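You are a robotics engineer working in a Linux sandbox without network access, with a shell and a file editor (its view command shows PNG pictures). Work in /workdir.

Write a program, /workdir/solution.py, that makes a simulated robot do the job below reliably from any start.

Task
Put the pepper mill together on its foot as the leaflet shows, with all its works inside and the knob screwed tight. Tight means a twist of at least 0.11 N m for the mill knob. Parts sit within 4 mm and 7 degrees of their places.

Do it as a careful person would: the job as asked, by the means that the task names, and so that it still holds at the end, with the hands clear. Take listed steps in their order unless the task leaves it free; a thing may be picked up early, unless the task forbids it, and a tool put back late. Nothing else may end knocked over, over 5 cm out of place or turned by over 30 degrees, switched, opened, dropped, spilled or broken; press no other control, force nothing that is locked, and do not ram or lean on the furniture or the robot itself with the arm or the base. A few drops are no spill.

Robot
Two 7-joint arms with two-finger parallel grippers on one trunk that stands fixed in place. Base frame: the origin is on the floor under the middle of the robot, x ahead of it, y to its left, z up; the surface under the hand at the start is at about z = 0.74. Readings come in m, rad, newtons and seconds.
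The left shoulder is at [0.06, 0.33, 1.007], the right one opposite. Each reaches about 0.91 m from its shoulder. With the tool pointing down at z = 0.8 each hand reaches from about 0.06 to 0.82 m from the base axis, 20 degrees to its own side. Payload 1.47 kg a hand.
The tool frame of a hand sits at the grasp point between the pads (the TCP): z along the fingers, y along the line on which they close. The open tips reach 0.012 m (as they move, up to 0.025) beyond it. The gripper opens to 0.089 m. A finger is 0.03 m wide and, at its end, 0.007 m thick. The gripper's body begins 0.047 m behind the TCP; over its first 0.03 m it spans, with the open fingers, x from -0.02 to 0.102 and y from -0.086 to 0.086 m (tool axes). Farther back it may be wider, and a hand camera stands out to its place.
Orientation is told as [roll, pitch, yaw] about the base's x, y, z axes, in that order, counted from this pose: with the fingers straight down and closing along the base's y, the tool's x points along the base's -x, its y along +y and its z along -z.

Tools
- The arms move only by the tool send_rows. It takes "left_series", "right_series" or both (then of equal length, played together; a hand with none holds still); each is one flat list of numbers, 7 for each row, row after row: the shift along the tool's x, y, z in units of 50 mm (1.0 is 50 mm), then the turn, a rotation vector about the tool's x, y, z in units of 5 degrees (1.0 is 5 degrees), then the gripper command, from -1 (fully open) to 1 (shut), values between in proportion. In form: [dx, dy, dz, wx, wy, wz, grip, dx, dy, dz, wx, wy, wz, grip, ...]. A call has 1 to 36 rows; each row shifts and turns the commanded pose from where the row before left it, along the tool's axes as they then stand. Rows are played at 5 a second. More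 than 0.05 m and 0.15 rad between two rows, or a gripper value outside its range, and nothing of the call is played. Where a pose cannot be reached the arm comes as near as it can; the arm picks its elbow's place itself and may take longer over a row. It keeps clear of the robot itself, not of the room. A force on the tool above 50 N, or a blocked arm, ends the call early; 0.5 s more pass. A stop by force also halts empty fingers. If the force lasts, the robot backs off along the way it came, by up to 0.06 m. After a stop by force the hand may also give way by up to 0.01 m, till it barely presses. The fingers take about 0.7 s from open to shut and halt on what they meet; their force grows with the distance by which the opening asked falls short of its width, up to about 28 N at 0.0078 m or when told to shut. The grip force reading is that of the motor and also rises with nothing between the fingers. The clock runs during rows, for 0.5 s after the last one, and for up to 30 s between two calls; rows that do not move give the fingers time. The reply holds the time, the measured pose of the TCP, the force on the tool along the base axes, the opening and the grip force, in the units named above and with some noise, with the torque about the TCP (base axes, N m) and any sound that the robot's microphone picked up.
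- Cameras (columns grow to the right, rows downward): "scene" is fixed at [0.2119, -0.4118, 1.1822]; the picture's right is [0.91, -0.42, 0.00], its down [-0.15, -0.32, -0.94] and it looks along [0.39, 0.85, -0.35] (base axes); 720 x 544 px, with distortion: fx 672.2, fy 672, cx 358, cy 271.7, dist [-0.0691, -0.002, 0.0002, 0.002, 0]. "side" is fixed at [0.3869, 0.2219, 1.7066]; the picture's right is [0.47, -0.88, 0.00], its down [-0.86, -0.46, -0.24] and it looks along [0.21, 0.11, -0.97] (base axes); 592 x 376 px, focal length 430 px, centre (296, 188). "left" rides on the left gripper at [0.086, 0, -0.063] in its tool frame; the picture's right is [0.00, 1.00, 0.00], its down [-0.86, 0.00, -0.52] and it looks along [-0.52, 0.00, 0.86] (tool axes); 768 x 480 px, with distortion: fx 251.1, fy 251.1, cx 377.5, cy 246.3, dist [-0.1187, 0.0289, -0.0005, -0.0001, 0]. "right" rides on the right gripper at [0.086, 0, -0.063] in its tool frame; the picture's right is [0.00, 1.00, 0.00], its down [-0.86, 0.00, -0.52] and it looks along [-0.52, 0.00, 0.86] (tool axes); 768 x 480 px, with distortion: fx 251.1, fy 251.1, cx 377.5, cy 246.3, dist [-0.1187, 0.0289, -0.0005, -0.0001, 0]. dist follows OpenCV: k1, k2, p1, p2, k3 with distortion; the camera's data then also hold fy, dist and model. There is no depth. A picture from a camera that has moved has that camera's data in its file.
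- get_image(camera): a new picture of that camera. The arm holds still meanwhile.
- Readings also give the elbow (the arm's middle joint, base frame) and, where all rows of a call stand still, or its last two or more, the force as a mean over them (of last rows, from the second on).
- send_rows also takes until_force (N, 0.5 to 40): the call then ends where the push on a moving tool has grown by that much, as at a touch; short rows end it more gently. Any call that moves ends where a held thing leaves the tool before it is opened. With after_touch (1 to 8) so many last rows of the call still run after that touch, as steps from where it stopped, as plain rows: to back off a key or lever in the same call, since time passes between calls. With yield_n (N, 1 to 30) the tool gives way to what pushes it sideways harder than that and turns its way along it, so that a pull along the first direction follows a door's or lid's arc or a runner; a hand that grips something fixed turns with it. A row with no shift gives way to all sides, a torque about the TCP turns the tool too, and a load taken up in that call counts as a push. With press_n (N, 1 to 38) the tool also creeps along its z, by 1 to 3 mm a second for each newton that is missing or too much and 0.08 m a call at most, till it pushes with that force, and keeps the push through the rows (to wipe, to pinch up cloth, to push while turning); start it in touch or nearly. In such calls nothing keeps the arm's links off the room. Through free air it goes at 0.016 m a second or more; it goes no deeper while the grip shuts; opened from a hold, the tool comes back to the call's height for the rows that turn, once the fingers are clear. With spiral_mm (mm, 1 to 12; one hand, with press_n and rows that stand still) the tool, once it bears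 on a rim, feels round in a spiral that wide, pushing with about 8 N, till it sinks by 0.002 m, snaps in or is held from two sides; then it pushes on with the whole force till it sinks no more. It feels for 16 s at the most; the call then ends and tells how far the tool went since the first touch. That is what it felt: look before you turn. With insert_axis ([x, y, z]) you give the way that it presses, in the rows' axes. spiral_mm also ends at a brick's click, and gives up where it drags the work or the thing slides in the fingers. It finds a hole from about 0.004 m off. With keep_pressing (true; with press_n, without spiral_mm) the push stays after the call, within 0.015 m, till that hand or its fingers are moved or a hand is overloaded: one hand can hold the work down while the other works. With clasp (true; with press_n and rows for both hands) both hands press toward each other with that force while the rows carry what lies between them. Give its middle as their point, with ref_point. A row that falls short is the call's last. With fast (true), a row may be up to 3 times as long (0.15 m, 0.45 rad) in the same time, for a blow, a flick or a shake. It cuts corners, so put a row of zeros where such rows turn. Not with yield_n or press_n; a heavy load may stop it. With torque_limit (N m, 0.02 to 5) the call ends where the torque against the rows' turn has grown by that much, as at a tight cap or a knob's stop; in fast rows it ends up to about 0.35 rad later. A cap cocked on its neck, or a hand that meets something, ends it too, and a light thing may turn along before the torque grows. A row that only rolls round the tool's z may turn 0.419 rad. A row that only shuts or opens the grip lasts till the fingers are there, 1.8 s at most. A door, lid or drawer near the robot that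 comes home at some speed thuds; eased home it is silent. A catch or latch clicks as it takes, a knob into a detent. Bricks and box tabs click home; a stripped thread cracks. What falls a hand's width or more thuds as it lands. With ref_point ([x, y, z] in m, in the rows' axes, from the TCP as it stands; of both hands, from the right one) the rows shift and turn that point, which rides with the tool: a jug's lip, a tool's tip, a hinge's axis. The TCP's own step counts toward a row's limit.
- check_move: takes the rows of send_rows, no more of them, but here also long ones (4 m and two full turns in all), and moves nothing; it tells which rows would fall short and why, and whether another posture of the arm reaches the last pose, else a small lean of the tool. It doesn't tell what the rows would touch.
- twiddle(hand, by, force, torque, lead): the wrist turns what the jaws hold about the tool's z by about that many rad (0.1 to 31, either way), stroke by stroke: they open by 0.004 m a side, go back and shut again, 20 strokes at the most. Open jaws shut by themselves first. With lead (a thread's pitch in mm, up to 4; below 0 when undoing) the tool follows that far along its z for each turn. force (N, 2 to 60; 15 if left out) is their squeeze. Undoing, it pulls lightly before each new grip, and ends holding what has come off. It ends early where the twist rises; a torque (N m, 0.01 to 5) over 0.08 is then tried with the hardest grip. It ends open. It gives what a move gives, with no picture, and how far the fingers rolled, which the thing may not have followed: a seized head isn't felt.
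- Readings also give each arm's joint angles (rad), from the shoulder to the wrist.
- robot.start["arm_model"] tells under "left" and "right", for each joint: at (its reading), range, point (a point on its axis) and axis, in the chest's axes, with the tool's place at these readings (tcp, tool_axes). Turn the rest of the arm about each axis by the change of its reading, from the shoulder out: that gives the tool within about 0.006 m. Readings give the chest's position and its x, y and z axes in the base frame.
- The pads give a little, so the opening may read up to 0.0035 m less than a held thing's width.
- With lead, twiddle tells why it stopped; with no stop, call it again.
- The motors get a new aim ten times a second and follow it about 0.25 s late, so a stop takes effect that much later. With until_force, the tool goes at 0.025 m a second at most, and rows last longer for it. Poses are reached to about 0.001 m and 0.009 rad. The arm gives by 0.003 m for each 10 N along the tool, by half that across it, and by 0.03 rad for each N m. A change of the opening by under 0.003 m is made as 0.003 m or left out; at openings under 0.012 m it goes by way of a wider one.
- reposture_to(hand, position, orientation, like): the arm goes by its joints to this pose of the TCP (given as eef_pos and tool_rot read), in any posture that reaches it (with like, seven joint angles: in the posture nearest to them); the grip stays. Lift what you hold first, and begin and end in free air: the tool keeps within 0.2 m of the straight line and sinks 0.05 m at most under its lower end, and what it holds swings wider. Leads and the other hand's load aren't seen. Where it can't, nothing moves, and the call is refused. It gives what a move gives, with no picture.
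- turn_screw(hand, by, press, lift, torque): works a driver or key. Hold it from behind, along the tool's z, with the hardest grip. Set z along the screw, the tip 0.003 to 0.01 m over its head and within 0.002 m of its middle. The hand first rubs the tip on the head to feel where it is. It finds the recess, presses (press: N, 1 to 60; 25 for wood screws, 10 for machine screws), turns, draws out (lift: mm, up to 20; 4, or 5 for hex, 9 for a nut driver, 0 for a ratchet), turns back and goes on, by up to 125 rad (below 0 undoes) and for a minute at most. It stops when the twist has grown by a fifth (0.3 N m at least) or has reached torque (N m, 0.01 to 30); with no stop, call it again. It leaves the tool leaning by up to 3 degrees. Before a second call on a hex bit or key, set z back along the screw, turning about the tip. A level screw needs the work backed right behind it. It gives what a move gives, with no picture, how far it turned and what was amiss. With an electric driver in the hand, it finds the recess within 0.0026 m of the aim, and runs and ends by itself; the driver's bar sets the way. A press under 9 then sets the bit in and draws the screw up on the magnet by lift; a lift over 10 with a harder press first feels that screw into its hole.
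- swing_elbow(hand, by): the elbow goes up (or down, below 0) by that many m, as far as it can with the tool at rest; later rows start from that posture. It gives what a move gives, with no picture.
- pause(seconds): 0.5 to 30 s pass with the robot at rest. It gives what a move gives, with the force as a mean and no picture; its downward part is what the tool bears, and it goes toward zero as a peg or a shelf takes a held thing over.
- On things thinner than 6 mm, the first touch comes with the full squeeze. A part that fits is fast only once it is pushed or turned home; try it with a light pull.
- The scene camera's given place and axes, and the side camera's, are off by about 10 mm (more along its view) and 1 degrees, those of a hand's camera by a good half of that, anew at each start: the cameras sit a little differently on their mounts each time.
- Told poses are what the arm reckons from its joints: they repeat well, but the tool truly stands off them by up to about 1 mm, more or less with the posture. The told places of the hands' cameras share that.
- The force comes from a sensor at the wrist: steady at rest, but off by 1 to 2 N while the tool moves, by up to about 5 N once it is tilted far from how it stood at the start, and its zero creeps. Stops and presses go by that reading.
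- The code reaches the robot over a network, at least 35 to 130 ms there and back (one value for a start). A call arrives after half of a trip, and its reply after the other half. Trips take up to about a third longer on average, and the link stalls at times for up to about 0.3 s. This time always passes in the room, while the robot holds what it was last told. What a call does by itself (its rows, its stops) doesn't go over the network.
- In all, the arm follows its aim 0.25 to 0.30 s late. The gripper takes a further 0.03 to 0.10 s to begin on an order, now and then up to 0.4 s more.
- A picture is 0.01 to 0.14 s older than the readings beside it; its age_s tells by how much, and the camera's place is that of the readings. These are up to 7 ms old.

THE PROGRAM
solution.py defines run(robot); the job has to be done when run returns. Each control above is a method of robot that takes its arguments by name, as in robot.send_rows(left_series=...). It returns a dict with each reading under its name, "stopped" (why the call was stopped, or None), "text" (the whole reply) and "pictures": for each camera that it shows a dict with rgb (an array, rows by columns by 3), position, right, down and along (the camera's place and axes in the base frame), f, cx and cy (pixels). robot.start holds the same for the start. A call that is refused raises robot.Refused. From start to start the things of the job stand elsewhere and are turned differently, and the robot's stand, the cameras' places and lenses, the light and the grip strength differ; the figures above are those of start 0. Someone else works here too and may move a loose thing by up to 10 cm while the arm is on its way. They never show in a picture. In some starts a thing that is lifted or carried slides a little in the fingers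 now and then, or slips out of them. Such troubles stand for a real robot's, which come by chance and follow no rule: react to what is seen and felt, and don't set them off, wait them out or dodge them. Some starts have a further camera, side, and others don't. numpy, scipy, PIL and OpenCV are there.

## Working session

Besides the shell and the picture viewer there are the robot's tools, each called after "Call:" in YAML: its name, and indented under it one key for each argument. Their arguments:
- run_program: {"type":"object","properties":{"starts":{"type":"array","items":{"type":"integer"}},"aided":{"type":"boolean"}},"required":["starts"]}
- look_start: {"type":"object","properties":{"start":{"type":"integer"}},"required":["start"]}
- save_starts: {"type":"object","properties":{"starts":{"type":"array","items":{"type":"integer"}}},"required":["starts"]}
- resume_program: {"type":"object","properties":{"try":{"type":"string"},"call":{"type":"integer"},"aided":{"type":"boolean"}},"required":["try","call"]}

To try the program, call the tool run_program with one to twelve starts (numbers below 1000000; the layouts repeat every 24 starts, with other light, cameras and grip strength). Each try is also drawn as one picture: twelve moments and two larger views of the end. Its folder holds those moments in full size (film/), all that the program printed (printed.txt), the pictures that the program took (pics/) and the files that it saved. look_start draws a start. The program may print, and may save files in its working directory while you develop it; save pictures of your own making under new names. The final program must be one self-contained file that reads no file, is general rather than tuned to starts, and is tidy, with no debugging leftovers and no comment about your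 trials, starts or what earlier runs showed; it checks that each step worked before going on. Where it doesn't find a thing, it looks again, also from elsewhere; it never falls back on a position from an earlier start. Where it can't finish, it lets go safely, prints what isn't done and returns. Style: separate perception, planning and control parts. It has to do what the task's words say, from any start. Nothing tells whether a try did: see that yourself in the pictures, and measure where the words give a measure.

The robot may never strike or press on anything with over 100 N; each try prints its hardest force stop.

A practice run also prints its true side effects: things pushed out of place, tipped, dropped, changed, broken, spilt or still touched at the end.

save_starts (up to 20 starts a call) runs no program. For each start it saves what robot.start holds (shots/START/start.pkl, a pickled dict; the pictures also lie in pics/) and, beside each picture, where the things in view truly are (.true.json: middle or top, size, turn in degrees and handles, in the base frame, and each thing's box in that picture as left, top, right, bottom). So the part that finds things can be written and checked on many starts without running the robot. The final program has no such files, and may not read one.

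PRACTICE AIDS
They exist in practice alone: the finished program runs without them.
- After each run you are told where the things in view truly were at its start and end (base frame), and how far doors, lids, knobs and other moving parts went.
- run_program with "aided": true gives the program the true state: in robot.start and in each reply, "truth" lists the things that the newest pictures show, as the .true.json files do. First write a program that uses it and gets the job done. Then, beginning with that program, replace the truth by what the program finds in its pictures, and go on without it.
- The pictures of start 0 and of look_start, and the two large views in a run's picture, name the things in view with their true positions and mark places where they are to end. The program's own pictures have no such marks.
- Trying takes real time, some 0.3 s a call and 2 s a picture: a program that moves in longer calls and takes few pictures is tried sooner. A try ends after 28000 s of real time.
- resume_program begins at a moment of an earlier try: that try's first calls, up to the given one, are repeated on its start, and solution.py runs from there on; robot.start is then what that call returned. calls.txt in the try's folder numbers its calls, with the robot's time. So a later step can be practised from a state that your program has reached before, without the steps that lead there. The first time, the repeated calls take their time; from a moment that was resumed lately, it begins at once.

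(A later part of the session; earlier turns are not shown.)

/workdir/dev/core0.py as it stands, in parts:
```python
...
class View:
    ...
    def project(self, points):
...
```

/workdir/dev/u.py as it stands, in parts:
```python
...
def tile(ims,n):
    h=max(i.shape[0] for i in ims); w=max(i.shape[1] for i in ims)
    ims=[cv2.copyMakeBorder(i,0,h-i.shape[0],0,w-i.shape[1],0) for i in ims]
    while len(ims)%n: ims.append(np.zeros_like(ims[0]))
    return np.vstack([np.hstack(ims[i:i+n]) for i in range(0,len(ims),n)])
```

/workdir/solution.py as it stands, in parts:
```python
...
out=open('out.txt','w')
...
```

View /tmp/o.png

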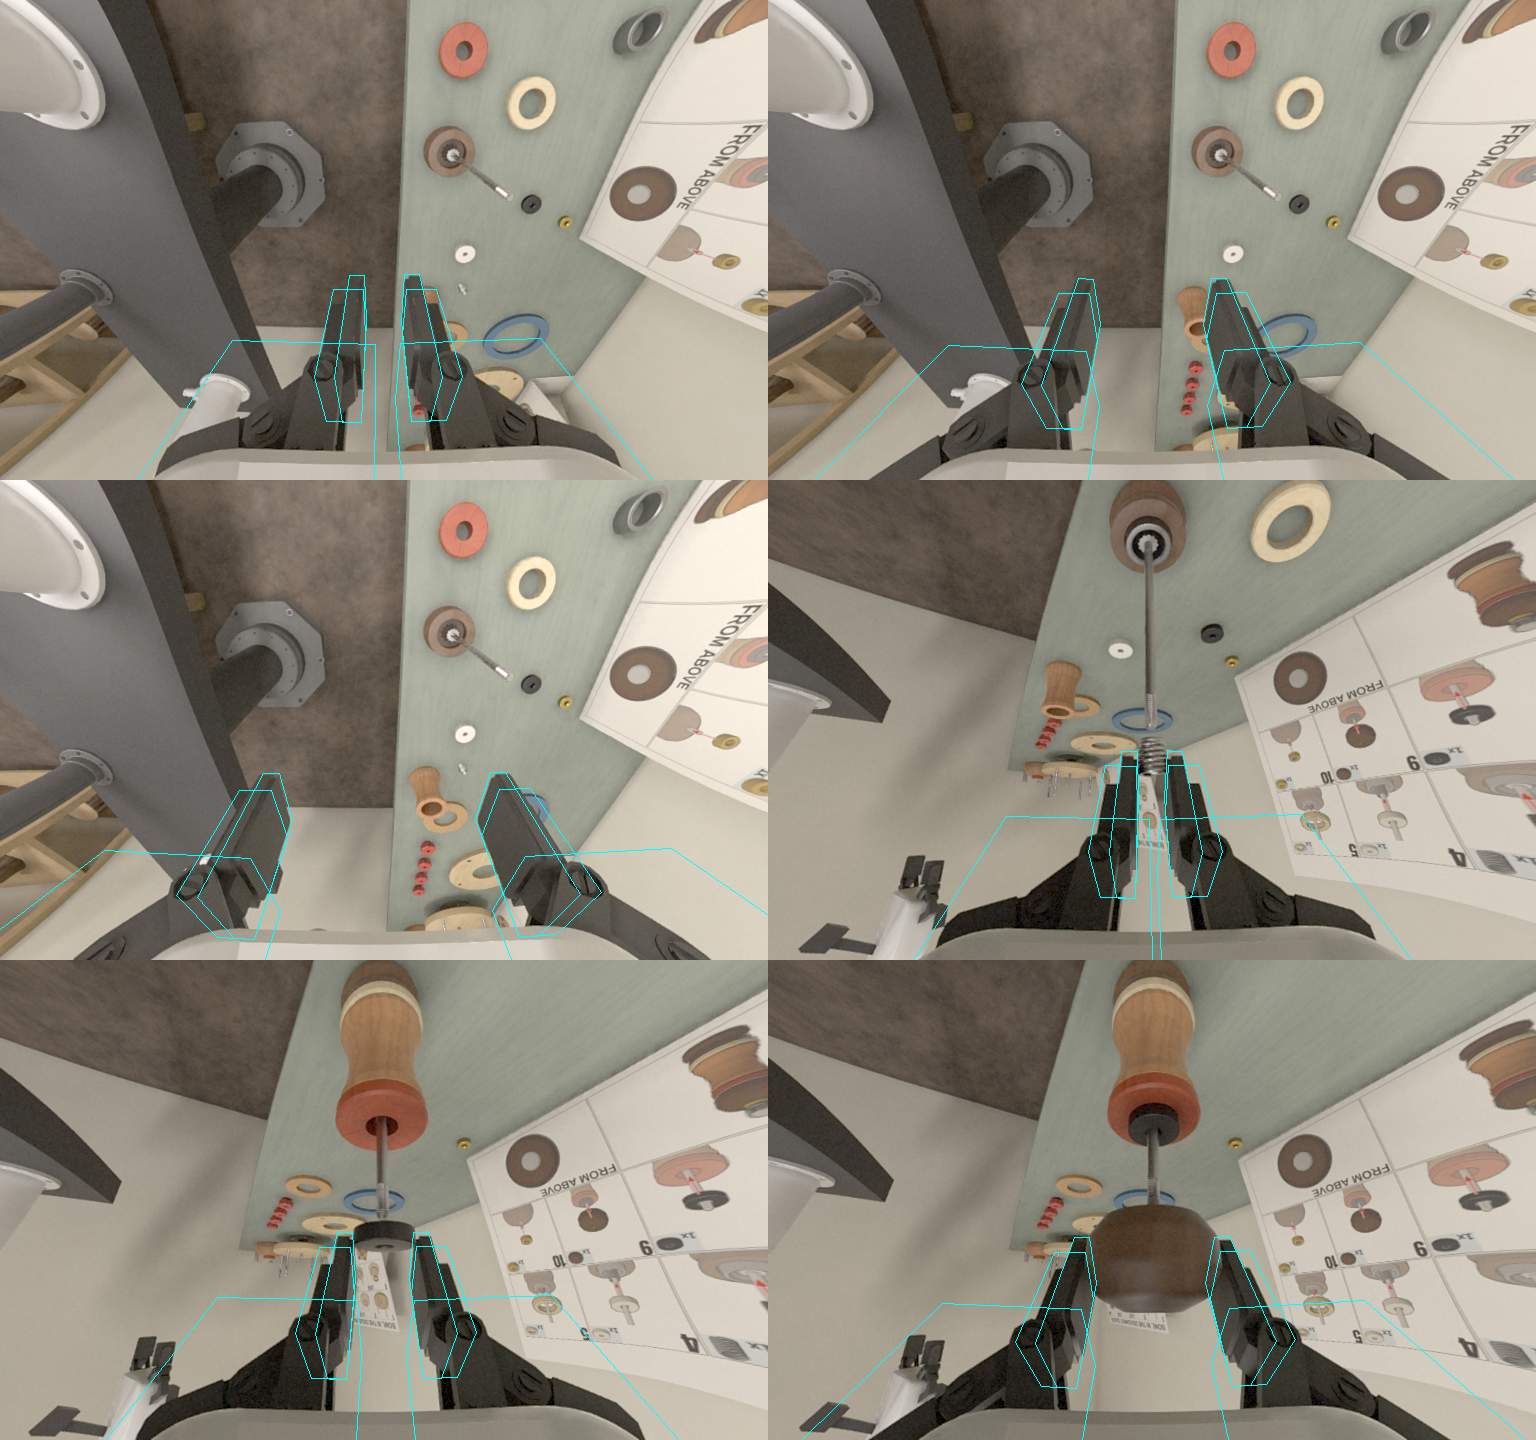

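```bash
mkdir -p /workdir/dev/src; cd /workdir/dev/src; cat > 00_head.py <<'EOF'
"""Puts a pepper mill together on its foot and screws the knob tight.

The left hand looks, fetches the parts and threads them on the shaft. The right hand holds the foot
while the knob is turned. Lengths are in metres and angles in radians, in the base frame.

A pose is (x, y, z, lean, yaw) of a TCP whose jaws close level. With a lean of 0 the fingers point
down; above 0 they point along the yaw with the camera underneath, below 0 against it with the
camera on top. The yaw is never wrapped, because the wrist cannot turn for ever.
"""
import itertools
from dataclasses import dataclass
from functools import cached_property

import cv2
import numpy as np
from scipy import ndimage
from scipy.optimize import least_squares
from scipy.spatial.transform import Rotation

MM = 1e-3
DEG = np.pi / 180
UP = np.array([0.0, 0.0, 1.0])
TOOL_DOWN = np.diag([-1.0, 1.0, -1.0])
WIDEST_GAP = 0.0888
FINGER_HALF_WIDTH = 0.015


class Trouble(Exception):
    """A step did not work out."""


# ======================================================================================
# Geometry
# ======================================================================================

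def unit(vectors):
    return vectors / np.maximum(np.linalg.norm(vectors, axis=-1, keepdims=True), 1e-12)


def turn(rotation_vector):
    return Rotation.from_rotvec(rotation_vector).as_matrix()


def wrapped(angle):
    return (angle + np.pi) % (2 * np.pi) - np.pi


def heading(yaw):
    return np.stack([np.cos(yaw), np.sin(yaw), np.zeros_like(yaw)], -1)


def tool_axes(poses):
    """The tool's x, y and z as the columns of a matrix, for one pose or many."""
    lean, ahead = poses[..., 3:4], heading(poses[..., 4])
    return np.stack([-np.cos(lean) * ahead - np.sin(lean) * UP, heading(poses[..., 4] + np.pi / 2),
                     np.sin(lean) * ahead - np.cos(lean) * UP], -1)


def pose_placing(tool_point, point, lean, yaw):
    """The pose that brings a point of the tool to a point of the room."""
    pose = np.array([0.0, 0.0, 0.0, lean, yaw])
    pose[:3] = point - tool_axes(pose) @ tool_point
    return pose


def shifted(pose, shift=(0.0, 0.0, 0.0), up=0.0, back=0.0):
    """A pose moved without turning; back is level and towards the camera's side of the hand."""
    return pose + np.r_[np.asarray(shift) + up * UP - back * heading(pose[4]), 0.0, 0.0]


def fingertip(gap):
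    """How far the fingers reach beyond the TCP at an opening; they swing on a parallel linkage."""
    return np.sqrt(0.055 ** 2 - (gap / 2 - 0.0089) ** 2) - 0.030

EOF
cat > 30_control.py <<'EOF'

# ======================================================================================
# Control
# ======================================================================================

class Arm:
    """One arm with its gripper and its camera."""

    def __init__(self, robot, side):
        self.robot, self.side = robot, side
        self.pose = np.zeros(5)
        self.read(robot.start)
        self.command = 1 - 2 * min(self.gap, WIDEST_GAP) / WIDEST_GAP

    def read(self, reply):
        def reading(name):
            return np.array(reply[f'{self.side}_{name}'], float)

        self.reply = reply
        self.joints, self.gap = reading('joint angles'), float(reading('finger_gap'))
        self.force, self.torque = reading('contact_force'), reading('wrist_torque')
        self.axes = Rotation.from_euler('xyz', reading('tool_rot')).as_matrix() @ TOOL_DOWN
        yaw = np.arctan2(-self.axes[0, 1], self.axes[1, 1])
        lean = np.arctan2(self.axes[:, 2] @ heading(yaw), -self.axes[2, 2])
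        self.pose = np.r_[reading('eef_pos'), lean, self.pose[4] + wrapped(yaw - self.pose[4])]

    def follow(self, poses, **options):
        """Plays one row for each pose and returns why it stopped early, if it did."""
        for first in range(0, len(poses), 34):
            chunk = np.vstack([poses[first:first + 34]] + [poses[first:first + 34][-1:]] * 2)
            points = np.vstack([self.pose[:3], chunk[:, :3]])
            axes = np.concatenate([self.axes[None], tool_axes(chunk)])
            steps = np.einsum('nji,nj->ni', axes[:-1], np.diff(points, axis=0))
            turns = Rotation.from_matrix(axes[:-1].transpose(0, 2, 1) @ axes[1:]).as_rotvec()
            rows = np.c_[steps / 0.05, turns / (5 * DEG), np.full(len(chunk), self.command)]
            reply = self.robot.send_rows(**{f'{self.side}_series': rows.ravel().tolist()}, **options)
            if not reply['stopped']:
                self.pose[4] = chunk[-1, 4]
            self.read(reply)
            if reply['stopped']:
                return reply['stopped']
        return None

    def line(self, goal, step):
        way = goal - self.pose
        count = max(np.linalg.norm(way[:3]) / step, np.hypot(*way[3:]) / min(4 * step, 0.12), 1)
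        return np.linspace(self.pose, goal, int(np.ceil(count)) + 1)[1:]

    def move(self, goal, step=0.03):
        """Goes straight to a pose through free air."""
        stop = self.follow(self.line(goal, step))
        if stop or np.linalg.norm(self.pose[:3] - goal[:3]) > 0.01:
            raise Trouble(f'the {self.side} hand did not get where it should: {stop or "out of reach"}')

    def open_to(self, gap):
        self.command = float(np.clip(1 - 2 * gap / WIDEST_GAP, -1, 1))
        self.read(self.robot.send_rows(**{f'{self.side}_series': [0.0] * 6 + [self.command]}))

    def picture(self):
        return self.robot.get_image(camera=self.side)['pictures'][self.side]

EOF
cat > /workdir/dev/rec.py <<'EOF'


# ---- development recorder (not part of the final program) ----
import pickle as _pickle, time as _time, traceback as _tb
_out = None
def note(*a):
    global _out
    if _out is None: _out = open('out.txt', 'w')
    print(*[np.round(x, 4) if isinstance(x, (np.ndarray, float, np.floating)) else x for x in a], file=_out, flush=True)
class _Recorder:
    def __init__(s, robot):
        s._robot = robot; s.start = robot.start; s.Refused = robot.Refused; s._f = open('calls.pkl', 'wb'); s.n = 0
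        s._dump('start', {}, robot.start)
    def _dump(s, name, kw, r):
        if isinstance(r, dict):
            r = dict(r)
            if r.get('pictures'): r['pictures'] = {c: {k: v for k, v in p.items() if k != 'rgb'} for c, p in r['pictures'].items()}
        _pickle.dump((name, kw, r), s._f); s._f.flush()
    def __getattr__(s, name):
        fn = getattr(s._robot, name)
        def call(**kw):
            s.n += 1
            try: r = fn(**kw)
            except s.Refused as e:
                s._dump(name, kw, 'REFUSED ' + str(e)); raise
            s._dump(name, kw, r)
            return r
        return call
_run = run
def run(robot):
    global REC
    REC = _Recorder(robot); t = _time.process_time()
    try: _run(REC)
    except Exception:
        note(_tb.format_exc()); print('CRASH', _tb.format_exc()[-400:])
    note('cpu', _time.process_time() - t, 'calls', REC.n)
EOF
cd /workdir; cat dev/src/00_head.py dev/src/30_control.py > solution.py; cat >> solution.py <<'EOF'
def P(x,y,z,l,w): return np.array([x,y,z,l*DEG,w*DEG])
def run(robot):
    L,R=Arm(robot,'left'),Arm(robot,'right')
    R.move(P(0.33,-0.35,1.05,0,-30))
    for p in [(0.64,0.48,1.0,0,-30),(0.62,0.42,1.0,25,-90),(0.63,0.05,1.0,0,-70),(0.62,0.05,1.0,-20,-160),(0.63,0.28,1.0,-20,-180),(0.61,0.50,1.0,-20,-200),(0.62,0.18,1.0,15,-270)]:
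        L.move(P(*p)); L.picture(); note(L.pose,L.joints)
EOF
cat dev/rec.py >> solution.py
```

```text
(no output)
```

Call:
run_program:
  starts: [0,3,4,5,6,7,8,9,10,11,12,13]

```text
start 0: the program ran to its end; ended at 27 s after 15 calls; force stops 0; side effects: none; picture: runs/013_start0/film.png
truly, at the start (base frame, m): mill foot middle [0.503, 0.34, 0.827], turned -74.0 degrees; ring burr middle [0.756, 0.231, 0.749], turned -83.0 degrees; mill spring middle [0.672, 0.323, 0.748], turned -67.0 degrees; shaft guide middle [0.571, 0.276, 0.744], turned 179.0 degrees; maple band middle [0.747, 0.375, 0.746], turned 28.0 degrees; mill barrel middle [0.542, 0.134, 0.775], turned -126.0 degrees; mill collar middle [0.635, 0.074, 0.748], turned -151.0 degrees; drive disc middle [0.624, 0.305, 0.744], turned -75.0 degrees; mill head middle [0.633, 0.518, 0.759], turned -94.0 degrees; brass spacer middle [0.686, 0.256, 0.744], turned 31.0 degrees; mill knob middle [0.648, 0.187, 0.75], turned 121.0 degrees; cork collar middle [0.58, -0.118, 0.744], turned -90.0 degrees; clamp knob middle [0.555, -0.21, 0.749], turned -90.0 degrees; rim pad middle [0.73, -0.128, 0.744], turned -90.0 degrees; clamp knob middle [0.555, -0.276, 0.749], turned -90.0 degrees; tea light holder middle [0.61, 0.667, 0.749], turned -90.0 degrees
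truly, at the end (base frame, m): mill foot middle [0.503, 0.34, 0.827], turned -74.0 degrees; ring burr middle [0.756, 0.231, 0.749], turned -83.0 degrees; mill spring middle [0.672, 0.323, 0.748], turned -67.0 degrees; shaft guide middle [0.571, 0.276, 0.744], turned 179.0 degrees; maple band middle [0.747, 0.375, 0.746], turned 28.0 degrees; mill barrel middle [0.542, 0.134, 0.775], turned -126.0 degrees; mill collar middle [0.635, 0.074, 0.748], turned -151.0 degrees; drive disc middle [0.624, 0.305, 0.744], turned -75.0 degrees; mill head middle [0.633, 0.518, 0.759], turned -94.0 degrees; brass spacer middle [0.686, 0.256, 0.744], turned 31.0 degrees; mill knob middle [0.648, 0.187, 0.75], turned 121.0 degrees; pepper mill leaflet middle [0.872, 0.294, 0.887], turned -90.0 degrees; clamp knob middle [0.555, -0.276, 0.749], turned -90.0 degrees; cork collar middle [0.58, -0.118, 0.744], turned -90.0 degrees; clamp knob middle [0.555, -0.21, 0.749], turned -90.0 degrees; rim pad middle [0.73, -0.128, 0.744], turned -90.0 degrees
truly, parts that move: gift box inner wall turns from 90 (shut) to 0 (open) degrees: 0 at the start, 0 to 0 on the way, 0 at the end

start 3: the program ran to its end; ended at 26 s after 15 calls; force stops 0; side effects: none; picture: runs/013_start3/film.png
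truly, at the start (base frame, m): mill foot middle [0.619, 0.532, 0.827], turned 48.0 degrees; ring burr middle [0.761, 0.402, 0.749], turned -41.0 degrees; mill spring middle [0.717, 0.183, 0.748], turned 108.0 degrees; shaft guide middle [0.741, 0.01, 0.744], turned -142.0 degrees; maple band middle [0.543, 0.322, 0.746], turned -81.0 degrees; mill barrel middle [0.699, 0.101, 0.775], turned 153.0 degrees; mill collar middle [0.646, 0.405, 0.748], turned 142.0 degrees; drive disc middle [0.547, 0.048, 0.744], turned 76.0 degrees; mill head middle [0.639, 0.195, 0.759], turned -118.0 degrees; brass spacer middle [0.675, -0.021, 0.744], turned -13.0 degrees; mill knob middle [0.717, 0.317, 0.75], turned 95.0 degrees; clamp knob middle [0.555, -0.276, 0.749], turned -90.0 degrees; clamp ring middle [0.715, -0.323, 0.746], turned -90.0 degrees; doughnut chuck leaflet middle [0.883, -0.498, 0.887], turned -90.0 degrees; clamp knob middle [0.555, -0.21, 0.749], turned -90.0 degrees; small tenoned bowl middle [0.595, -0.731, 0.77], turned -90.0 degrees
truly, at the end (base frame, m): mill foot middle [0.619, 0.532, 0.827], turned 48.0 degrees; ring burr middle [0.761, 0.402, 0.749], turned -41.0 degrees; mill spring middle [0.717, 0.183, 0.748], turned 108.0 degrees; shaft guide middle [0.741, 0.01, 0.744], turned -142.0 degrees; maple band middle [0.543, 0.322, 0.746], turned -81.0 degrees; mill barrel middle [0.699, 0.101, 0.775], turned 153.0 degrees; mill collar middle [0.646, 0.405, 0.748], turned 142.0 degrees; drive disc middle [0.547, 0.048, 0.744], turned 76.0 degrees; mill head middle [0.639, 0.195, 0.759], turned -118.0 degrees; brass spacer middle [0.675, -0.021, 0.744], turned -13.0 degrees; mill knob middle [0.717, 0.317, 0.75], turned 95.0 degrees; pepper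 mill leaflet middle [0.883, 0.224, 0.887], turned -91.0 degrees; clamp knob middle [0.555, -0.276, 0.749], turned -90.0 degrees; cork collar middle [0.58, -0.118, 0.744], turned -90.0 degrees; clamp knob middle [0.555, -0.21, 0.749], turned -90.0 degrees; rim pad middle [0.73, -0.128, 0.744], turned -90.0 degrees
truly, parts that move: gift box inner wall turns from 90 (shut) to 0 (open) degrees: 0 at the start, 0 to 0 on the way, 0 at the end; gift box wall top turns from 90 (shut) to 0 (open) degrees: -0 at the start, -0 to -0 on the way, -0 at the end

start 4: the program ran to its end; ended at 28 s after 15 calls; force stops 0; side effects: none; picture: runs/013_start4/film.png
truly, at the start (base frame, m): mill foot middle [0.618, 0.497, 0.827], turned -178.0 degrees; ring burr middle [0.74, 0.188, 0.749], turned 148.0 degrees; mill spring middle [0.737, 0.138, 0.748], turned 58.0 degrees; shaft guide middle [0.692, 0.469, 0.744], turned -172.0 degrees; maple band middle [0.532, 0.278, 0.746], turned -72.0 degrees; mill barrel middle [0.582, -0.014, 0.775], turned -71.0 degrees; mill collar middle [0.627, 0.225, 0.748], turned 69.0 degrees; drive disc middle [0.627, 0.128, 0.744], turned 7.0 degrees; mill head middle [0.522, 0.574, 0.759], turned -23.0 degrees; brass spacer middle [0.732, 0.073, 0.744], turned -107.0 degrees; mill knob middle [0.722, 0.348, 0.75], turned -171.0 degrees; cork collar middle [0.58, -0.118, 0.744], turned -90.0 degrees; clamp knob middle [0.555, -0.21, 0.749], turned -90.0 degrees; rim pad middle [0.73, -0.128, 0.744], turned -90.0 degrees
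truly, at the end (base frame, m): mill foot middle [0.618, 0.497, 0.827], turned -178.0 degrees; ring burr middle [0.74, 0.188, 0.749], turned 148.0 degrees; mill spring middle [0.737, 0.138, 0.748], turned 58.0 degrees; shaft guide middle [0.692, 0.469, 0.744], turned -172.0 degrees; maple band middle [0.532, 0.278, 0.746], turned -72.0 degrees; mill barrel middle [0.582, -0.014, 0.775], turned -71.0 degrees; mill collar middle [0.627, 0.225, 0.748], turned 69.0 degrees; drive disc middle [0.627, 0.128, 0.744], turned 7.0 degrees; mill head middle [0.522, 0.574, 0.759], turned -23.0 degrees; brass spacer middle [0.732, 0.073, 0.744], turned -107.0 degrees; mill knob middle [0.722, 0.348, 0.75], turned -171.0 degrees; pepper mill leaflet middle [0.882, 0.292, 0.887], turned -90.0 degrees; clamp knob middle [0.555, -0.276, 0.749], turned -90.0 degrees; cork collar middle [0.58, -0.118, 0.744], turned -90.0 degrees; clamp knob middle [0.555, -0.21, 0.749], turned -90.0 degrees; rim pad middle [0.73, -0.128, 0.744], turned -90.0 degrees
truly, parts that move: gift box inner wall turns from 90 (shut) to 0 (open) degrees: 0 at the start, 0 to 0 on the way, 0 at the end

start 5: the program ran to its end; ended at 26 s after 15 calls; force stops 0; side effects: none; picture: runs/013_start5/film.png
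truly, at the start (base frame, m): mill foot middle [0.582, 0.415, 0.827], turned -51.0 degrees; ring burr middle [0.59, 0.242, 0.749], turned -9.0 degrees; mill spring middle [0.625, 0.015, 0.748], turned -149.0 degrees; shaft guide middle [0.684, 0.268, 0.744], turned 131.0 degrees; maple band middle [0.703, 0.525, 0.746], turned 139.0 degrees; mill barrel middle [0.635, 0.124, 0.775], turned 21.0 degrees; mill collar middle [0.712, 0.417, 0.748], turned 109.0 degrees; drive disc middle [0.526, 0.161, 0.744], turned 148.0 degrees; mill head middle [0.57, 0.507, 0.759], turned -173.0 degrees; brass spacer middle [0.611, 0.328, 0.744], turned -176.0 degrees; mill knob middle [0.797, 0.501, 0.75], turned 159.0 degrees; cork collar middle [0.58, -0.068, 0.744], turned -90.0 degrees; clamp knob middle [0.555, -0.16, 0.749], turned -90.0 degrees; clamp knob middle [0.555, -0.226, 0.749], turned -90.0 degrees; rim pad middle [0.73, -0.078, 0.744], turned -90.0 degrees; tea light holder middle [0.61, 0.717, 0.749], turned -90.0 degrees
truly, at the end (base frame, m): mill foot middle [0.582, 0.415, 0.827], turned -51.0 degrees; ring burr middle [0.59, 0.242, 0.749], turned -9.0 degrees; mill spring middle [0.625, 0.015, 0.748], turned -149.0 degrees; shaft guide middle [0.684, 0.268, 0.744], turned 131.0 degrees; maple band middle [0.703, 0.525, 0.746], turned 139.0 degrees; mill barrel middle [0.635, 0.124, 0.775], turned 21.0 degrees; mill collar middle [0.712, 0.417, 0.748], turned 109.0 degrees; drive disc middle [0.526, 0.161, 0.744], turned 148.0 degrees; mill head middle [0.57, 0.507, 0.759], turned -173.0 degrees; brass spacer middle [0.611, 0.328, 0.744], turned -176.0 degrees; mill knob middle [0.797, 0.501, 0.75], turned 159.0 degrees; pepper mill leaflet middle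 [0.864, 0.242, 0.887], turned -84.0 degrees; cork collar middle [0.58, -0.068, 0.744], turned -90.0 degrees; rim pad middle [0.73, -0.078, 0.744], turned -90.0 degrees; clamp knob middle [0.555, -0.226, 0.749], turned -90.0 degrees; clamp knob middle [0.555, -0.16, 0.749], turned -90.0 degrees
truly, parts that move: gift box inner wall turns from 90 (shut) to 0 (open) degrees: 0 at the start, 0 to 0 on the way, 0 at the end

start 6: the program ran to its end; ended at 27 s after 15 calls; force stops 0; side effects: none; picture: runs/013_start6/film.png
truly, at the start (base frame, m): mill foot middle [0.616, 0.294, 0.827], turned -176.0 degrees; ring burr middle [0.56, 0.211, 0.749], turned -128.0 degrees; mill spring middle [0.687, 0.064, 0.748], turned 73.0 degrees; shaft guide middle [0.722, 0.307, 0.744], turned -143.0 degrees; maple band middle [0.667, 0.435, 0.746], turned 95.0 degrees; mill barrel middle [0.534, 0.096, 0.775], turned -70.0 degrees; mill collar middle [0.512, 0.384, 0.748], turned -56.0 degrees; drive disc middle [0.71, 0.133, 0.744], turned -78.0 degrees; mill head middle [0.711, 0.52, 0.759], turned 3.0 degrees; brass spacer middle [0.717, 0.216, 0.744], turned 4.0 degrees; mill knob middle [0.686, 0.371, 0.75], turned 162.0 degrees; cork collar middle [0.58, -0.118, 0.744], turned -90.0 degrees; clamp knob middle [0.555, -0.21, 0.749], turned -90.0 degrees; rim pad middle [0.73, -0.128, 0.744], turned -90.0 degrees; clamp knob middle [0.555, -0.276, 0.749], turned -90.0 degrees; pepper mill leaflet middle [0.883, 0.254, 0.887], turned -90.0 degrees
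truly, at the end (base frame, m): mill foot middle [0.616, 0.294, 0.827], turned -176.0 degrees; ring burr middle [0.56, 0.211, 0.749], turned -128.0 degrees; mill spring middle [0.687, 0.064, 0.748], turned 73.0 degrees; shaft guide middle [0.722, 0.307, 0.744], turned -143.0 degrees; maple band middle [0.667, 0.435, 0.746], turned 95.0 degrees; mill barrel middle [0.534, 0.096, 0.775], turned -70.0 degrees; mill collar middle [0.512, 0.384, 0.748], turned -56.0 degrees; drive disc middle [0.71, 0.133, 0.744], turned -78.0 degrees; mill head middle [0.711, 0.52, 0.759], turned 3.0 degrees; brass spacer middle [0.717, 0.216, 0.744], turned 4.0 degrees; mill knob middle [0.686, 0.371, 0.75], turned 162.0 degrees; pepper mill leaflet middle [0.883, 0.254, 0.887], turned -90.0 degrees; clamp knob middle [0.555, -0.276, 0.749], turned -90.0 degrees; cork collar middle [0.58, -0.118, 0.744], turned -90.0 degrees; clamp knob middle [0.555, -0.21, 0.749], turned -90.0 degrees; rim pad middle [0.73, -0.128, 0.744], turned -90.0 degrees
truly, parts that move: gift box inner wall turns from 90 (shut) to 0 (open) degrees: 0 at the start, 0 to 0 on the way, 0 at the end; gift box wall top turns from 90 (shut) to 0 (open) degrees: -0 at the start, -0 to -0 on the way, -0 at the end

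start 7: the program ran to its end; ended at 27 s after 15 calls; force stops 0; side effects: none; picture: runs/013_start7/film.png
truly, at the start (base frame, m): mill foot middle [0.619, 0.124, 0.827], turned 137.0 degrees; ring burr middle [0.633, 0.209, 0.749], turned -82.0 degrees; mill spring middle [0.7, 0.036, 0.748], turned -117.0 degrees; shaft guide middle [0.64, 0.312, 0.744], turned 98.0 degrees; maple band middle [0.54, 0.35, 0.746], turned 124.0 degrees; mill barrel middle [0.578, -0.008, 0.775], turned 55.0 degrees; mill collar middle [0.721, 0.285, 0.748], turned -169.0 degrees; drive disc middle [0.759, 0.401, 0.744], turned 59.0 degrees; mill head middle [0.683, 0.461, 0.759], turned 155.0 degrees; brass spacer middle [0.615, 0.359, 0.744], turned -86.0 degrees; mill knob middle [0.542, 0.11, 0.75], turned 77.0 degrees; cork collar middle [0.58, -0.118, 0.744], turned -90.0 degrees; clamp knob middle [0.555, -0.21, 0.749], turned -90.0 degrees; clamp knob middle [0.555, -0.276, 0.749], turned -90.0 degrees; rim pad middle [0.73, -0.128, 0.744], turned -90.0 degrees; tea light holder middle [0.61, 0.667, 0.749], turned -90.0 degrees
truly, at the end (base frame, m): mill foot middle [0.619, 0.124, 0.827], turned 137.0 degrees; ring burr middle [0.633, 0.209, 0.749], turned -82.0 degrees; mill spring middle [0.7, 0.036, 0.748], turned -117.0 degrees; shaft guide middle [0.64, 0.312, 0.744], turned 98.0 degrees; maple band middle [0.54, 0.35, 0.746], turned 124.0 degrees; mill barrel middle [0.578, -0.008, 0.775], turned 55.0 degrees; mill collar middle [0.721, 0.285, 0.748], turned -169.0 degrees; drive disc middle [0.759, 0.401, 0.744], turned 59.0 degrees; mill head middle [0.683, 0.461, 0.759], turned 155.0 degrees; brass spacer middle [0.615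, 0.359, 0.744], turned -86.0 degrees; mill knob middle [0.542, 0.11, 0.75], turned 77.0 degrees; pepper mill leaflet middle [0.876, 0.285, 0.887], turned -89.0 degrees; clamp knob middle [0.555, -0.276, 0.749], turned -90.0 degrees; cork collar middle [0.58, -0.118, 0.744], turned -90.0 degrees; clamp knob middle [0.555, -0.21, 0.749], turned -90.0 degrees; rim pad middle [0.73, -0.128, 0.744], turned -90.0 degrees
truly, parts that move: gift box inner wall turns from 90 (shut) to 0 (open) degrees: 0 at the start, 0 to 0 on the way, 0 at the end

start 8: the program ran to its end; ended at 27 s after 15 calls; force stops 0; side effects: none; picture: runs/013_start8/film.png
truly, at the start (base frame, m): mill foot middle [0.691, 0.228, 0.827], turned 77.0 degrees; ring burr middle [0.657, 0.143, 0.749], turned -95.0 degrees; mill spring middle [0.558, 0.021, 0.748], turned 140.0 degrees; shaft guide middle [0.771, 0.299, 0.744], turned -34.0 degrees; maple band middle [0.642, 0.419, 0.746], turned 90.0 degrees; mill barrel middle [0.699, 0.346, 0.775], turned -87.0 degrees; mill collar middle [0.545, 0.571, 0.748], turned -36.0 degrees; drive disc middle [0.567, 0.376, 0.744], turned -132.0 degrees; mill head middle [0.724, 0.567, 0.759], turned -123.0 degrees; brass spacer middle [0.753, 0.44, 0.744], turned 91.0 degrees; mill knob middle [0.771, 0.208, 0.75], turned 145.0 degrees; cork collar middle [0.58, -0.118, 0.744], turned -90.0 degrees; clamp knob middle [0.555, -0.21, 0.749], turned -90.0 degrees; clamp knob middle [0.555, -0.276, 0.749], turned -90.0 degrees; rim pad middle [0.73, -0.128, 0.744], turned -90.0 degrees
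truly, at the end (base frame, m): mill foot middle [0.691, 0.228, 0.827], turned 77.0 degrees; ring burr middle [0.657, 0.143, 0.749], turned -95.0 degrees; mill spring middle [0.558, 0.021, 0.748], turned 140.0 degrees; shaft guide middle [0.771, 0.299, 0.744], turned -34.0 degrees; maple band middle [0.642, 0.419, 0.746], turned 90.0 degrees; mill barrel middle [0.699, 0.346, 0.775], turned -87.0 degrees; mill collar middle [0.545, 0.571, 0.748], turned -36.0 degrees; drive disc middle [0.567, 0.376, 0.744], turned -132.0 degrees; mill head middle [0.724, 0.567, 0.759], turned -123.0 degrees; brass spacer middle [0.753, 0.44, 0.744], turned 91.0 degrees; mill knob middle [0.771, 0.208, 0.75], turned 145.0 degrees; pepper mill leaflet middle [0.875, 0.274, 0.887], turned -88.0 degrees; clamp knob middle [0.555, -0.276, 0.749], turned -90.0 degrees; cork collar middle [0.58, -0.118, 0.744], turned -90.0 degrees; clamp knob middle [0.555, -0.21, 0.749], turned -90.0 degrees; rim pad middle [0.73, -0.128, 0.744], turned -90.0 degrees
truly, parts that move: gift box inner wall turns from 90 (shut) to 0 (open) degrees: 0 at the start, 0 to 0 on the way, 0 at the end

start 9: the program ran to its end; ended at 26 s after 15 calls; force stops 0; side effects: none; picture: runs/013_start9/film.png
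truly, at the start (base frame, m): mill foot middle [0.684, 0.124, 0.827], turned 162.0 degrees; ring burr middle [0.741, 0.285, 0.749], turned -121.0 degrees; mill spring middle [0.555, 0.1, 0.748], turned -174.0 degrees; shaft guide middle [0.746, 0.198, 0.744], turned -68.0 degrees; maple band middle [0.609, 0.589, 0.746], turned 180.0 degrees; mill barrel middle [0.659, 0.213, 0.775], turned -60.0 degrees; mill collar middle [0.751, 0.357, 0.748], turned 93.0 degrees; drive disc middle [0.694, 0.045, 0.744], turned -101.0 degrees; mill head middle [0.65, 0.426, 0.759], turned -100.0 degrees; brass spacer middle [0.832, 0.046, 0.744], turned 7.0 degrees; mill knob middle [0.534, 0.303, 0.75], turned 70.0 degrees; cork collar middle [0.58, -0.118, 0.744], turned -90.0 degrees; clamp knob middle [0.555, -0.21, 0.749], turned -90.0 degrees; clamp knob middle [0.555, -0.276, 0.749], turned -90.0 degrees; rim pad middle [0.73, -0.128, 0.744], turned -90.0 degrees; tea light holder middle [0.61, 0.667, 0.749], turned -90.0 degrees
truly, at the end (base frame, m): mill foot middle [0.684, 0.124, 0.827], turned 162.0 degrees; ring burr middle [0.741, 0.285, 0.749], turned -121.0 degrees; mill spring middle [0.555, 0.1, 0.748], turned -174.0 degrees; shaft guide middle [0.746, 0.198, 0.744], turned -68.0 degrees; maple band middle [0.609, 0.589, 0.746], turned 180.0 degrees; mill barrel middle [0.659, 0.213, 0.775], turned -60.0 degrees; mill collar middle [0.751, 0.357, 0.748], turned 93.0 degrees; drive disc middle [0.694, 0.045, 0.744], turned -101.0 degrees; mill head middle [0.65, 0.426, 0.759], turned -100.0 degrees; brass spacer middle [0.832, 0.046, 0.744], turned 7.0 degrees; mill knob middle [0.534, 0.303, 0.75], turned 70.0 degrees; pepper mill leaflet middle [0.883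, 0.292, 0.887], turned -90.0 degrees; clamp knob middle [0.555, -0.276, 0.749], turned -90.0 degrees; cork collar middle [0.58, -0.118, 0.744], turned -90.0 degrees; clamp knob middle [0.555, -0.21, 0.749], turned -90.0 degrees; rim pad middle [0.73, -0.128, 0.744], turned -90.0 degrees
truly, parts that move: gift box inner wall turns from 90 (shut) to 0 (open) degrees: 0 at the start, 0 to 0 on the way, 0 at the end

start 10: the program ran to its end; ended at 26 s after 15 calls; force stops 0; side effects: none; picture: runs/013_start10/film.png
truly, at the start (base frame, m): mill foot middle [0.698, 0.111, 0.827], turned -112.0 degrees; ring burr middle [0.736, 0.395, 0.749], turned -109.0 degrees; mill spring middle [0.657, 0.323, 0.748], turned 42.0 degrees; shaft guide middle [0.72, 0.334, 0.744], turned -97.0 degrees; maple band middle [0.557, 0.547, 0.746], turned 158.0 degrees; mill barrel middle [0.528, 0.122, 0.775], turned 100.0 degrees; mill collar middle [0.681, 0.558, 0.748], turned -82.0 degrees; drive disc middle [0.687, 0.222, 0.744], turned 9.0 degrees; mill head middle [0.606, 0.438, 0.759], turned -144.0 degrees; brass spacer middle [0.618, -0.031, 0.744], turned -142.0 degrees; mill knob middle [0.737, 0.039, 0.75], turned 5.0 degrees; cork collar middle [0.58, -0.118, 0.744], turned -90.0 degrees; clamp knob middle [0.555, -0.21, 0.749], turned -90.0 degrees; clamp knob middle [0.555, -0.276, 0.749], turned -90.0 degrees; rim pad middle [0.73, -0.128, 0.744], turned -90.0 degrees
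truly, at the end (base frame, m): mill foot middle [0.698, 0.111, 0.827], turned -112.0 degrees; ring burr middle [0.736, 0.395, 0.749], turned -109.0 degrees; mill spring middle [0.657, 0.323, 0.748], turned 42.0 degrees; shaft guide middle [0.72, 0.334, 0.744], turned -97.0 degrees; maple band middle [0.557, 0.547, 0.746], turned 158.0 degrees; mill barrel middle [0.528, 0.122, 0.775], turned 100.0 degrees; mill collar middle [0.681, 0.558, 0.748], turned -82.0 degrees; drive disc middle [0.687, 0.222, 0.744], turned 9.0 degrees; mill head middle [0.606, 0.438, 0.759], turned -144.0 degrees; brass spacer middle [0.618, -0.031, 0.744], turned -142.0 degrees; mill knob middle [0.737, 0.039, 0.75], turned 5.0 degrees; pepper mill leaflet middle [0.887, 0.286, 0.887], turned -91.0 degrees; clamp knob middle [0.555, -0.276, 0.749], turned -90.0 degrees; cork collar middle [0.58, -0.118, 0.744], turned -90.0 degrees; clamp knob middle [0.555, -0.21, 0.749], turned -90.0 degrees; rim pad middle [0.73, -0.128, 0.744], turned -90.0 degrees
truly, parts that move: gift box inner wall turns from 90 (shut) to 0 (open) degrees: 0 at the start, 0 to 0 on the way, 0 at the end

start 11: the program ran to its end; ended at 27 s after 15 calls; force stops 0; side effects: none; picture: runs/013_start11/film.png
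truly, at the start (base frame, m): mill foot middle [0.524, 0.301, 0.827], turned -38.0 degrees; ring burr middle [0.513, 0.425, 0.749], turned -122.0 degrees; mill spring middle [0.597, 0.009, 0.748], turned -179.0 degrees; shaft guide middle [0.738, 0.299, 0.744], turned 168.0 degrees; maple band middle [0.58, 0.558, 0.746], turned 29.0 degrees; mill barrel middle [0.666, 0.308, 0.775], turned 0.0 degrees; mill collar middle [0.696, 0.1, 0.748], turned -73.0 degrees; drive disc middle [0.605, 0.201, 0.744], turned -110.0 degrees; mill head middle [0.648, 0.451, 0.759], turned 79.0 degrees; brass spacer middle [0.745, 0.248, 0.744], turned 70.0 degrees; mill knob middle [0.755, 0.474, 0.75], turned -171.0 degrees; cork collar middle [0.58, -0.118, 0.744], turned -90.0 degrees; tea light holder middle [0.61, 0.667, 0.749], turned -90.0 degrees; clamp knob middle [0.555, -0.21, 0.749], turned -90.0 degrees; tea light holder middle [0.72, 0.667, 0.749], turned -90.0 degrees; rim pad middle [0.73, -0.128, 0.744], turned -90.0 degrees
truly, at the end (base frame, m): mill foot middle [0.524, 0.301, 0.827], turned -38.0 degrees; ring burr middle [0.513, 0.425, 0.749], turned -122.0 degrees; mill spring middle [0.597, 0.009, 0.748], turned -179.0 degrees; shaft guide middle [0.738, 0.299, 0.744], turned 168.0 degrees; maple band middle [0.58, 0.558, 0.746], turned 29.0 degrees; mill barrel middle [0.666, 0.308, 0.775], turned 0.0 degrees; mill collar middle [0.696, 0.1, 0.748], turned -73.0 degrees; drive disc middle [0.605, 0.201, 0.744], turned -110.0 degrees; mill head middle [0.648, 0.451, 0.759], turned 79.0 degrees; brass spacer middle [0.745, 0.248, 0.744], turned 70.0 degrees; mill knob middle [0.755, 0.474, 0.75], turned -171.0 degrees; pepper mill leaflet middle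 [0.863, 0.207, 0.887], turned -91.0 degrees; clamp knob middle [0.555, -0.276, 0.749], turned -90.0 degrees; cork collar middle [0.58, -0.118, 0.744], turned -90.0 degrees; clamp knob middle [0.555, -0.21, 0.749], turned -90.0 degrees; rim pad middle [0.73, -0.128, 0.744], turned -90.0 degrees
truly, parts that move: gift box inner wall turns from 90 (shut) to 0 (open) degrees: 0 at the start, 0 to 0 on the way, 0 at the end; gift box wall top turns from 90 (shut) to 0 (open) degrees: -0 at the start, -0 to -0 on the way, -0 at the end

start 12: the program ran to its end; ended at 26 s after 15 calls; force stops 0; side effects: none; picture: runs/013_start12/film.png
truly, at the start (base frame, m): mill foot middle [0.737, 0.138, 0.827], turned 23.0 degrees; ring burr middle [0.769, 0.269, 0.749], turned -133.0 degrees; mill spring middle [0.663, 0.222, 0.748], turned 154.0 degrees; shaft guide middle [0.714, -0.024, 0.744], turned 60.0 degrees; maple band middle [0.547, 0.226, 0.746], turned 180.0 degrees; mill barrel middle [0.537, 0.003, 0.775], turned -116.0 degrees; mill collar middle [0.749, 0.37, 0.748], turned -52.0 degrees; drive disc middle [0.631, 0.404, 0.744], turned 122.0 degrees; mill head middle [0.632, 0.497, 0.759], turned -75.0 degrees; brass spacer middle [0.665, 0.293, 0.744], turned -92.0 degrees; mill knob middle [0.548, 0.461, 0.75], turned -166.0 degrees; cork collar middle [0.58, -0.118, 0.744], turned -90.0 degrees; clamp knob middle [0.555, -0.21, 0.749], turned -90.0 degrees; rim pad middle [0.73, -0.128, 0.744], turned -90.0 degrees; clamp knob middle [0.555, -0.276, 0.749], turned -90.0 degrees; tea light holder middle [0.61, 0.667, 0.749], turned -90.0 degrees
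truly, at the end (base frame, m): mill foot middle [0.737, 0.138, 0.827], turned 23.0 degrees; ring burr middle [0.769, 0.269, 0.749], turned -133.0 degrees; mill spring middle [0.663, 0.222, 0.748], turned 154.0 degrees; shaft guide middle [0.714, -0.024, 0.744], turned 60.0 degrees; maple band middle [0.547, 0.226, 0.746], turned 180.0 degrees; mill barrel middle [0.537, 0.003, 0.775], turned -116.0 degrees; mill collar middle [0.749, 0.37, 0.748], turned -52.0 degrees; drive disc middle [0.631, 0.404, 0.744], turned 122.0 degrees; mill head middle [0.632, 0.497, 0.759], turned -75.0 degrees; brass spacer middle [0.665, 0.293, 0.744], turned -92.0 degrees; mill knob middle [0.548, 0.461, 0.75], turned -166.0 degrees; pepper mill leaflet middle [0.878, 0.285, 0.887], turned -91.0 degrees; clamp knob middle [0.555, -0.276, 0.749], turned -90.0 degrees; cork collar middle [0.58, -0.118, 0.744], turned -90.0 degrees; clamp knob middle [0.555, -0.21, 0.749], turned -90.0 degrees; rim pad middle [0.73, -0.128, 0.744], turned -90.0 degrees
truly, parts that move: gift box inner wall turns from 90 (shut) to 0 (open) degrees: 0 at the start, 0 to 0 on the way, 0 at the end

start 13: the program ran to its end; ended at 27 s after 15 calls; force stops 0; side effects: none; picture: runs/013_start13/film.png
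truly, at the start (base frame, m): mill foot middle [0.682, 0.501, 0.827], turned -30.0 degrees; ring burr middle [0.544, 0.036, 0.749], turned 146.0 degrees; mill spring middle [0.664, 0.291, 0.748], turned -23.0 degrees; shaft guide middle [0.574, 0.491, 0.744], turned 95.0 degrees; maple band middle [0.549, 0.565, 0.746], turned 52.0 degrees; mill barrel middle [0.677, 0.089, 0.775], turned -138.0 degrees; mill collar middle [0.563, 0.154, 0.748], turned -14.0 degrees; drive disc middle [0.58, 0.24, 0.744], turned -22.0 degrees; mill head middle [0.688, 0.22, 0.759], turned 16.0 degrees; brass spacer middle [0.811, -0.012, 0.744], turned -137.0 degrees; mill knob middle [0.677, 0.393, 0.75], turned -177.0 degrees; cork collar middle [0.58, -0.118, 0.744], turned -90.0 degrees; clamp knob middle [0.555, -0.21, 0.749], turned -90.0 degrees; rim pad middle [0.73, -0.128, 0.744], turned -90.0 degrees; clamp knob middle [0.555, -0.276, 0.749], turned -90.0 degrees; tea light holder middle [0.61, 0.667, 0.749], turned -90.0 degrees
truly, at the end (base frame, m): mill foot middle [0.682, 0.501, 0.827], turned -30.0 degrees; ring burr middle [0.544, 0.036, 0.749], turned 146.0 degrees; mill spring middle [0.664, 0.291, 0.748], turned -23.0 degrees; shaft guide middle [0.574, 0.491, 0.744], turned 95.0 degrees; maple band middle [0.549, 0.565, 0.746], turned 52.0 degrees; mill barrel middle [0.677, 0.089, 0.775], turned -138.0 degrees; mill collar middle [0.563, 0.154, 0.748], turned -14.0 degrees; drive disc middle [0.58, 0.24, 0.744], turned -22.0 degrees; mill head middle [0.688, 0.22, 0.759], turned 16.0 degrees; brass spacer middle [0.811, -0.012, 0.744], turned -137.0 degrees; mill knob middle [0.677, 0.393, 0.75], turned -177.0 degrees; pepper mill leaflet middle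 [0.82, 0.355, 0.887], turned -85.0 degrees; clamp knob middle [0.555, -0.276, 0.749], turned -90.0 degrees; cork collar middle [0.58, -0.118, 0.744], turned -90.0 degrees; clamp knob middle [0.555, -0.21, 0.749], turned -90.0 degrees; rim pad middle [0.73, -0.128, 0.744], turned -90.0 degrees
truly, parts that move: gift box inner wall turns from 90 (shut) to 0 (open) degrees: 0 at the start, 0 to 0 on the way, 0 at the end
```

```bash
cd /workdir; cat > dev/ld.py <<'EOF'
import sys,pickle,json,glob,os,re,time
import numpy as np, cv2
sys.path.insert(0,'/workdir/dev')
from u import tile
np.set_printoptions(precision=2,suppress=True,linewidth=170)
def load_src(files=None):
    g=sys.modules['__main__'].__dict__
    for f in sorted(glob.glob('/workdir/dev/src/*.py')):
        if files is None or os.path.basename(f)[:2] in files: exec(compile(open(f).read(),f,'exec'),g)
def calls(run,rgb=True):
    out=[]; f=open(f'/workdir/runs/{run}/calls.pkl','rb')
    while True:
        try: n,kw,r=pickle.load(f)
        except EOFError: break
        if rgb and isinstance(r,dict):
            for c,p in (r.get('pictures') or {}).items(): p['rgb']=cv2.imread(f'/workdir/runs/{run}/pics/{len(out):03d}_{c}.png')[:,:,::-1].copy()
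        out.append((n,kw,r))
    return out
def shots(run):
    """(call number, picture, last readings) of each left picture"""
    C=calls(run); out=[]; last=C[0][2]
    for i,(n,kw,r) in enumerate(C):
        if isinstance(r,dict) and 'left_eef_pos' in r: last=r
        if n=='get_image' and kw['camera']=='left': out.append((i,r['pictures']['left'],last))
    return out
NAMES=['mill foot','ring burr','mill spring','shaft guide','maple band','mill barrel','mill collar','drive disc','mill head','brass spacer','mill knob']
def truth(s):
    T={}
    for f in glob.glob(f'/workdir/shots/{s%24}/pics/*.true.json'):
        for t in json.load(open(f))['things']:
            if t['name'] in NAMES: T[t['name']]=np.array(t['centre'][:2]+[0.74])
    return T
def overlay(view,bodies,centre,half=0.04,size=300,gain=1.4,draw=True):
    outline=sys.modules['__main__'].outline
    uv=view.project(centre); r=half*view.lens[0,0]/np.dot(centre-view.eye,view.axes[:,2])
    s=size/(2*r)
    M=np.array([[s,0,size/2-s*uv[0]],[0,s,size/2-s*uv[1]]])
    im=cv2.warpAffine(view.rgb[:,:,::-1].copy(),M,(size,size),flags=cv2.INTER_CUBIC)
    im=np.clip(255*(im/255.*gain)**0.8,0,255).astype(np.uint8)
    if draw:
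      for b in bodies:
        p,px,n=outline(view,b)
        for q in px@M[:,:2].T+M[:,2]: cv2.circle(im,(int(round(q[0]*16)),int(round(q[1]*16))),14,(255,255,0),-1,cv2.LINE_AA,4)
    return im
SURV=[0,3,4,5,6,7,8,9,10,11,12,13]
EOF
cat > /tmp/a.py <<'EOF'
import sys; sys.path.insert(0,'/workdir/dev')
from ld import *
ims=[]
for s in SURV:
    S=shots(f'013_start{s}'); im=S[4][1]['rgb'][:330,64:704,::-1]
    ims.append(cv2.resize(im,None,fx=.78,fy=.78,interpolation=cv2.INTER_AREA))
cv2.imwrite('/tmp/o.png',tile(ims,3))
EOF
python3 /tmp/a.py; cat runs/013_start0/out.txt
```

```text
[ 0.6399  0.4799  1.0002 -0.004  -0.52  ] [-0.826  0.562  0.819  1.351 -0.412  1.398  2.606]
[ 0.6201  0.4206  1.0001  0.44   -1.5736] [-1.119  0.716  1.168  1.431 -0.211  1.412  1.552]
[ 0.6297  0.0493  1.0002  0.     -1.224 ] [-0.016  0.74   0.843  1.093 -0.531  1.511  2.628]
[ 0.6207  0.0505  0.9998 -0.346  -2.792 ] [-0.25   0.592  1.087  1.525 -0.876  1.248  1.328]
[ 0.6293  0.2798  1.0005 -0.358  -3.1412] [-1.215  0.525  1.52   1.927 -0.77   0.934  0.599]
[ 0.6099  0.5008  1.0006 -0.347  -3.4895] [-1.585  0.846  1.606  1.812 -0.794  1.094 -0.176]
[ 0.6201  0.1796  0.9993  0.264  -4.7147] [-0.41   0.829  1.323  1.302 -0.984  1.761 -0.794]
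cpu 0.1276 calls 15[ WARN:0@0.220] global loadsave.cpp:275 findDecoder imread_('/workdir/runs/013_start0/pics/003_left.png'): can't open/read file: check file path/integrity
Traceback (most recent call last):
  File "/tmp/a.py", line 5, in <module>
    S=shots(f'013_start{s}'); im=S[4][1]['rgb'][:330,64:704,::-1]
  File "/workdir/dev/ld.py", line 21, in shots
    C=calls(run); out=[]; last=C[0][2]
  File "/workdir/dev/ld.py", line 16, in calls
    for c,p in (r.get('pictures') or {}).items(): p['rgb']=cv2.imread(f'/workdir/runs/{run}/pics/{len(out):03d}_{c}.png')[:,:,::-1].copy()
                                                           ~~~~~~~~~~~~~~~~~~~~~~~~~~~~~~~~~~~~~~~~~~~~~~~~~~~~~~~~~~~~~~^^^^^^^^^^
TypeError: 'NoneType' object is not subscriptable
```

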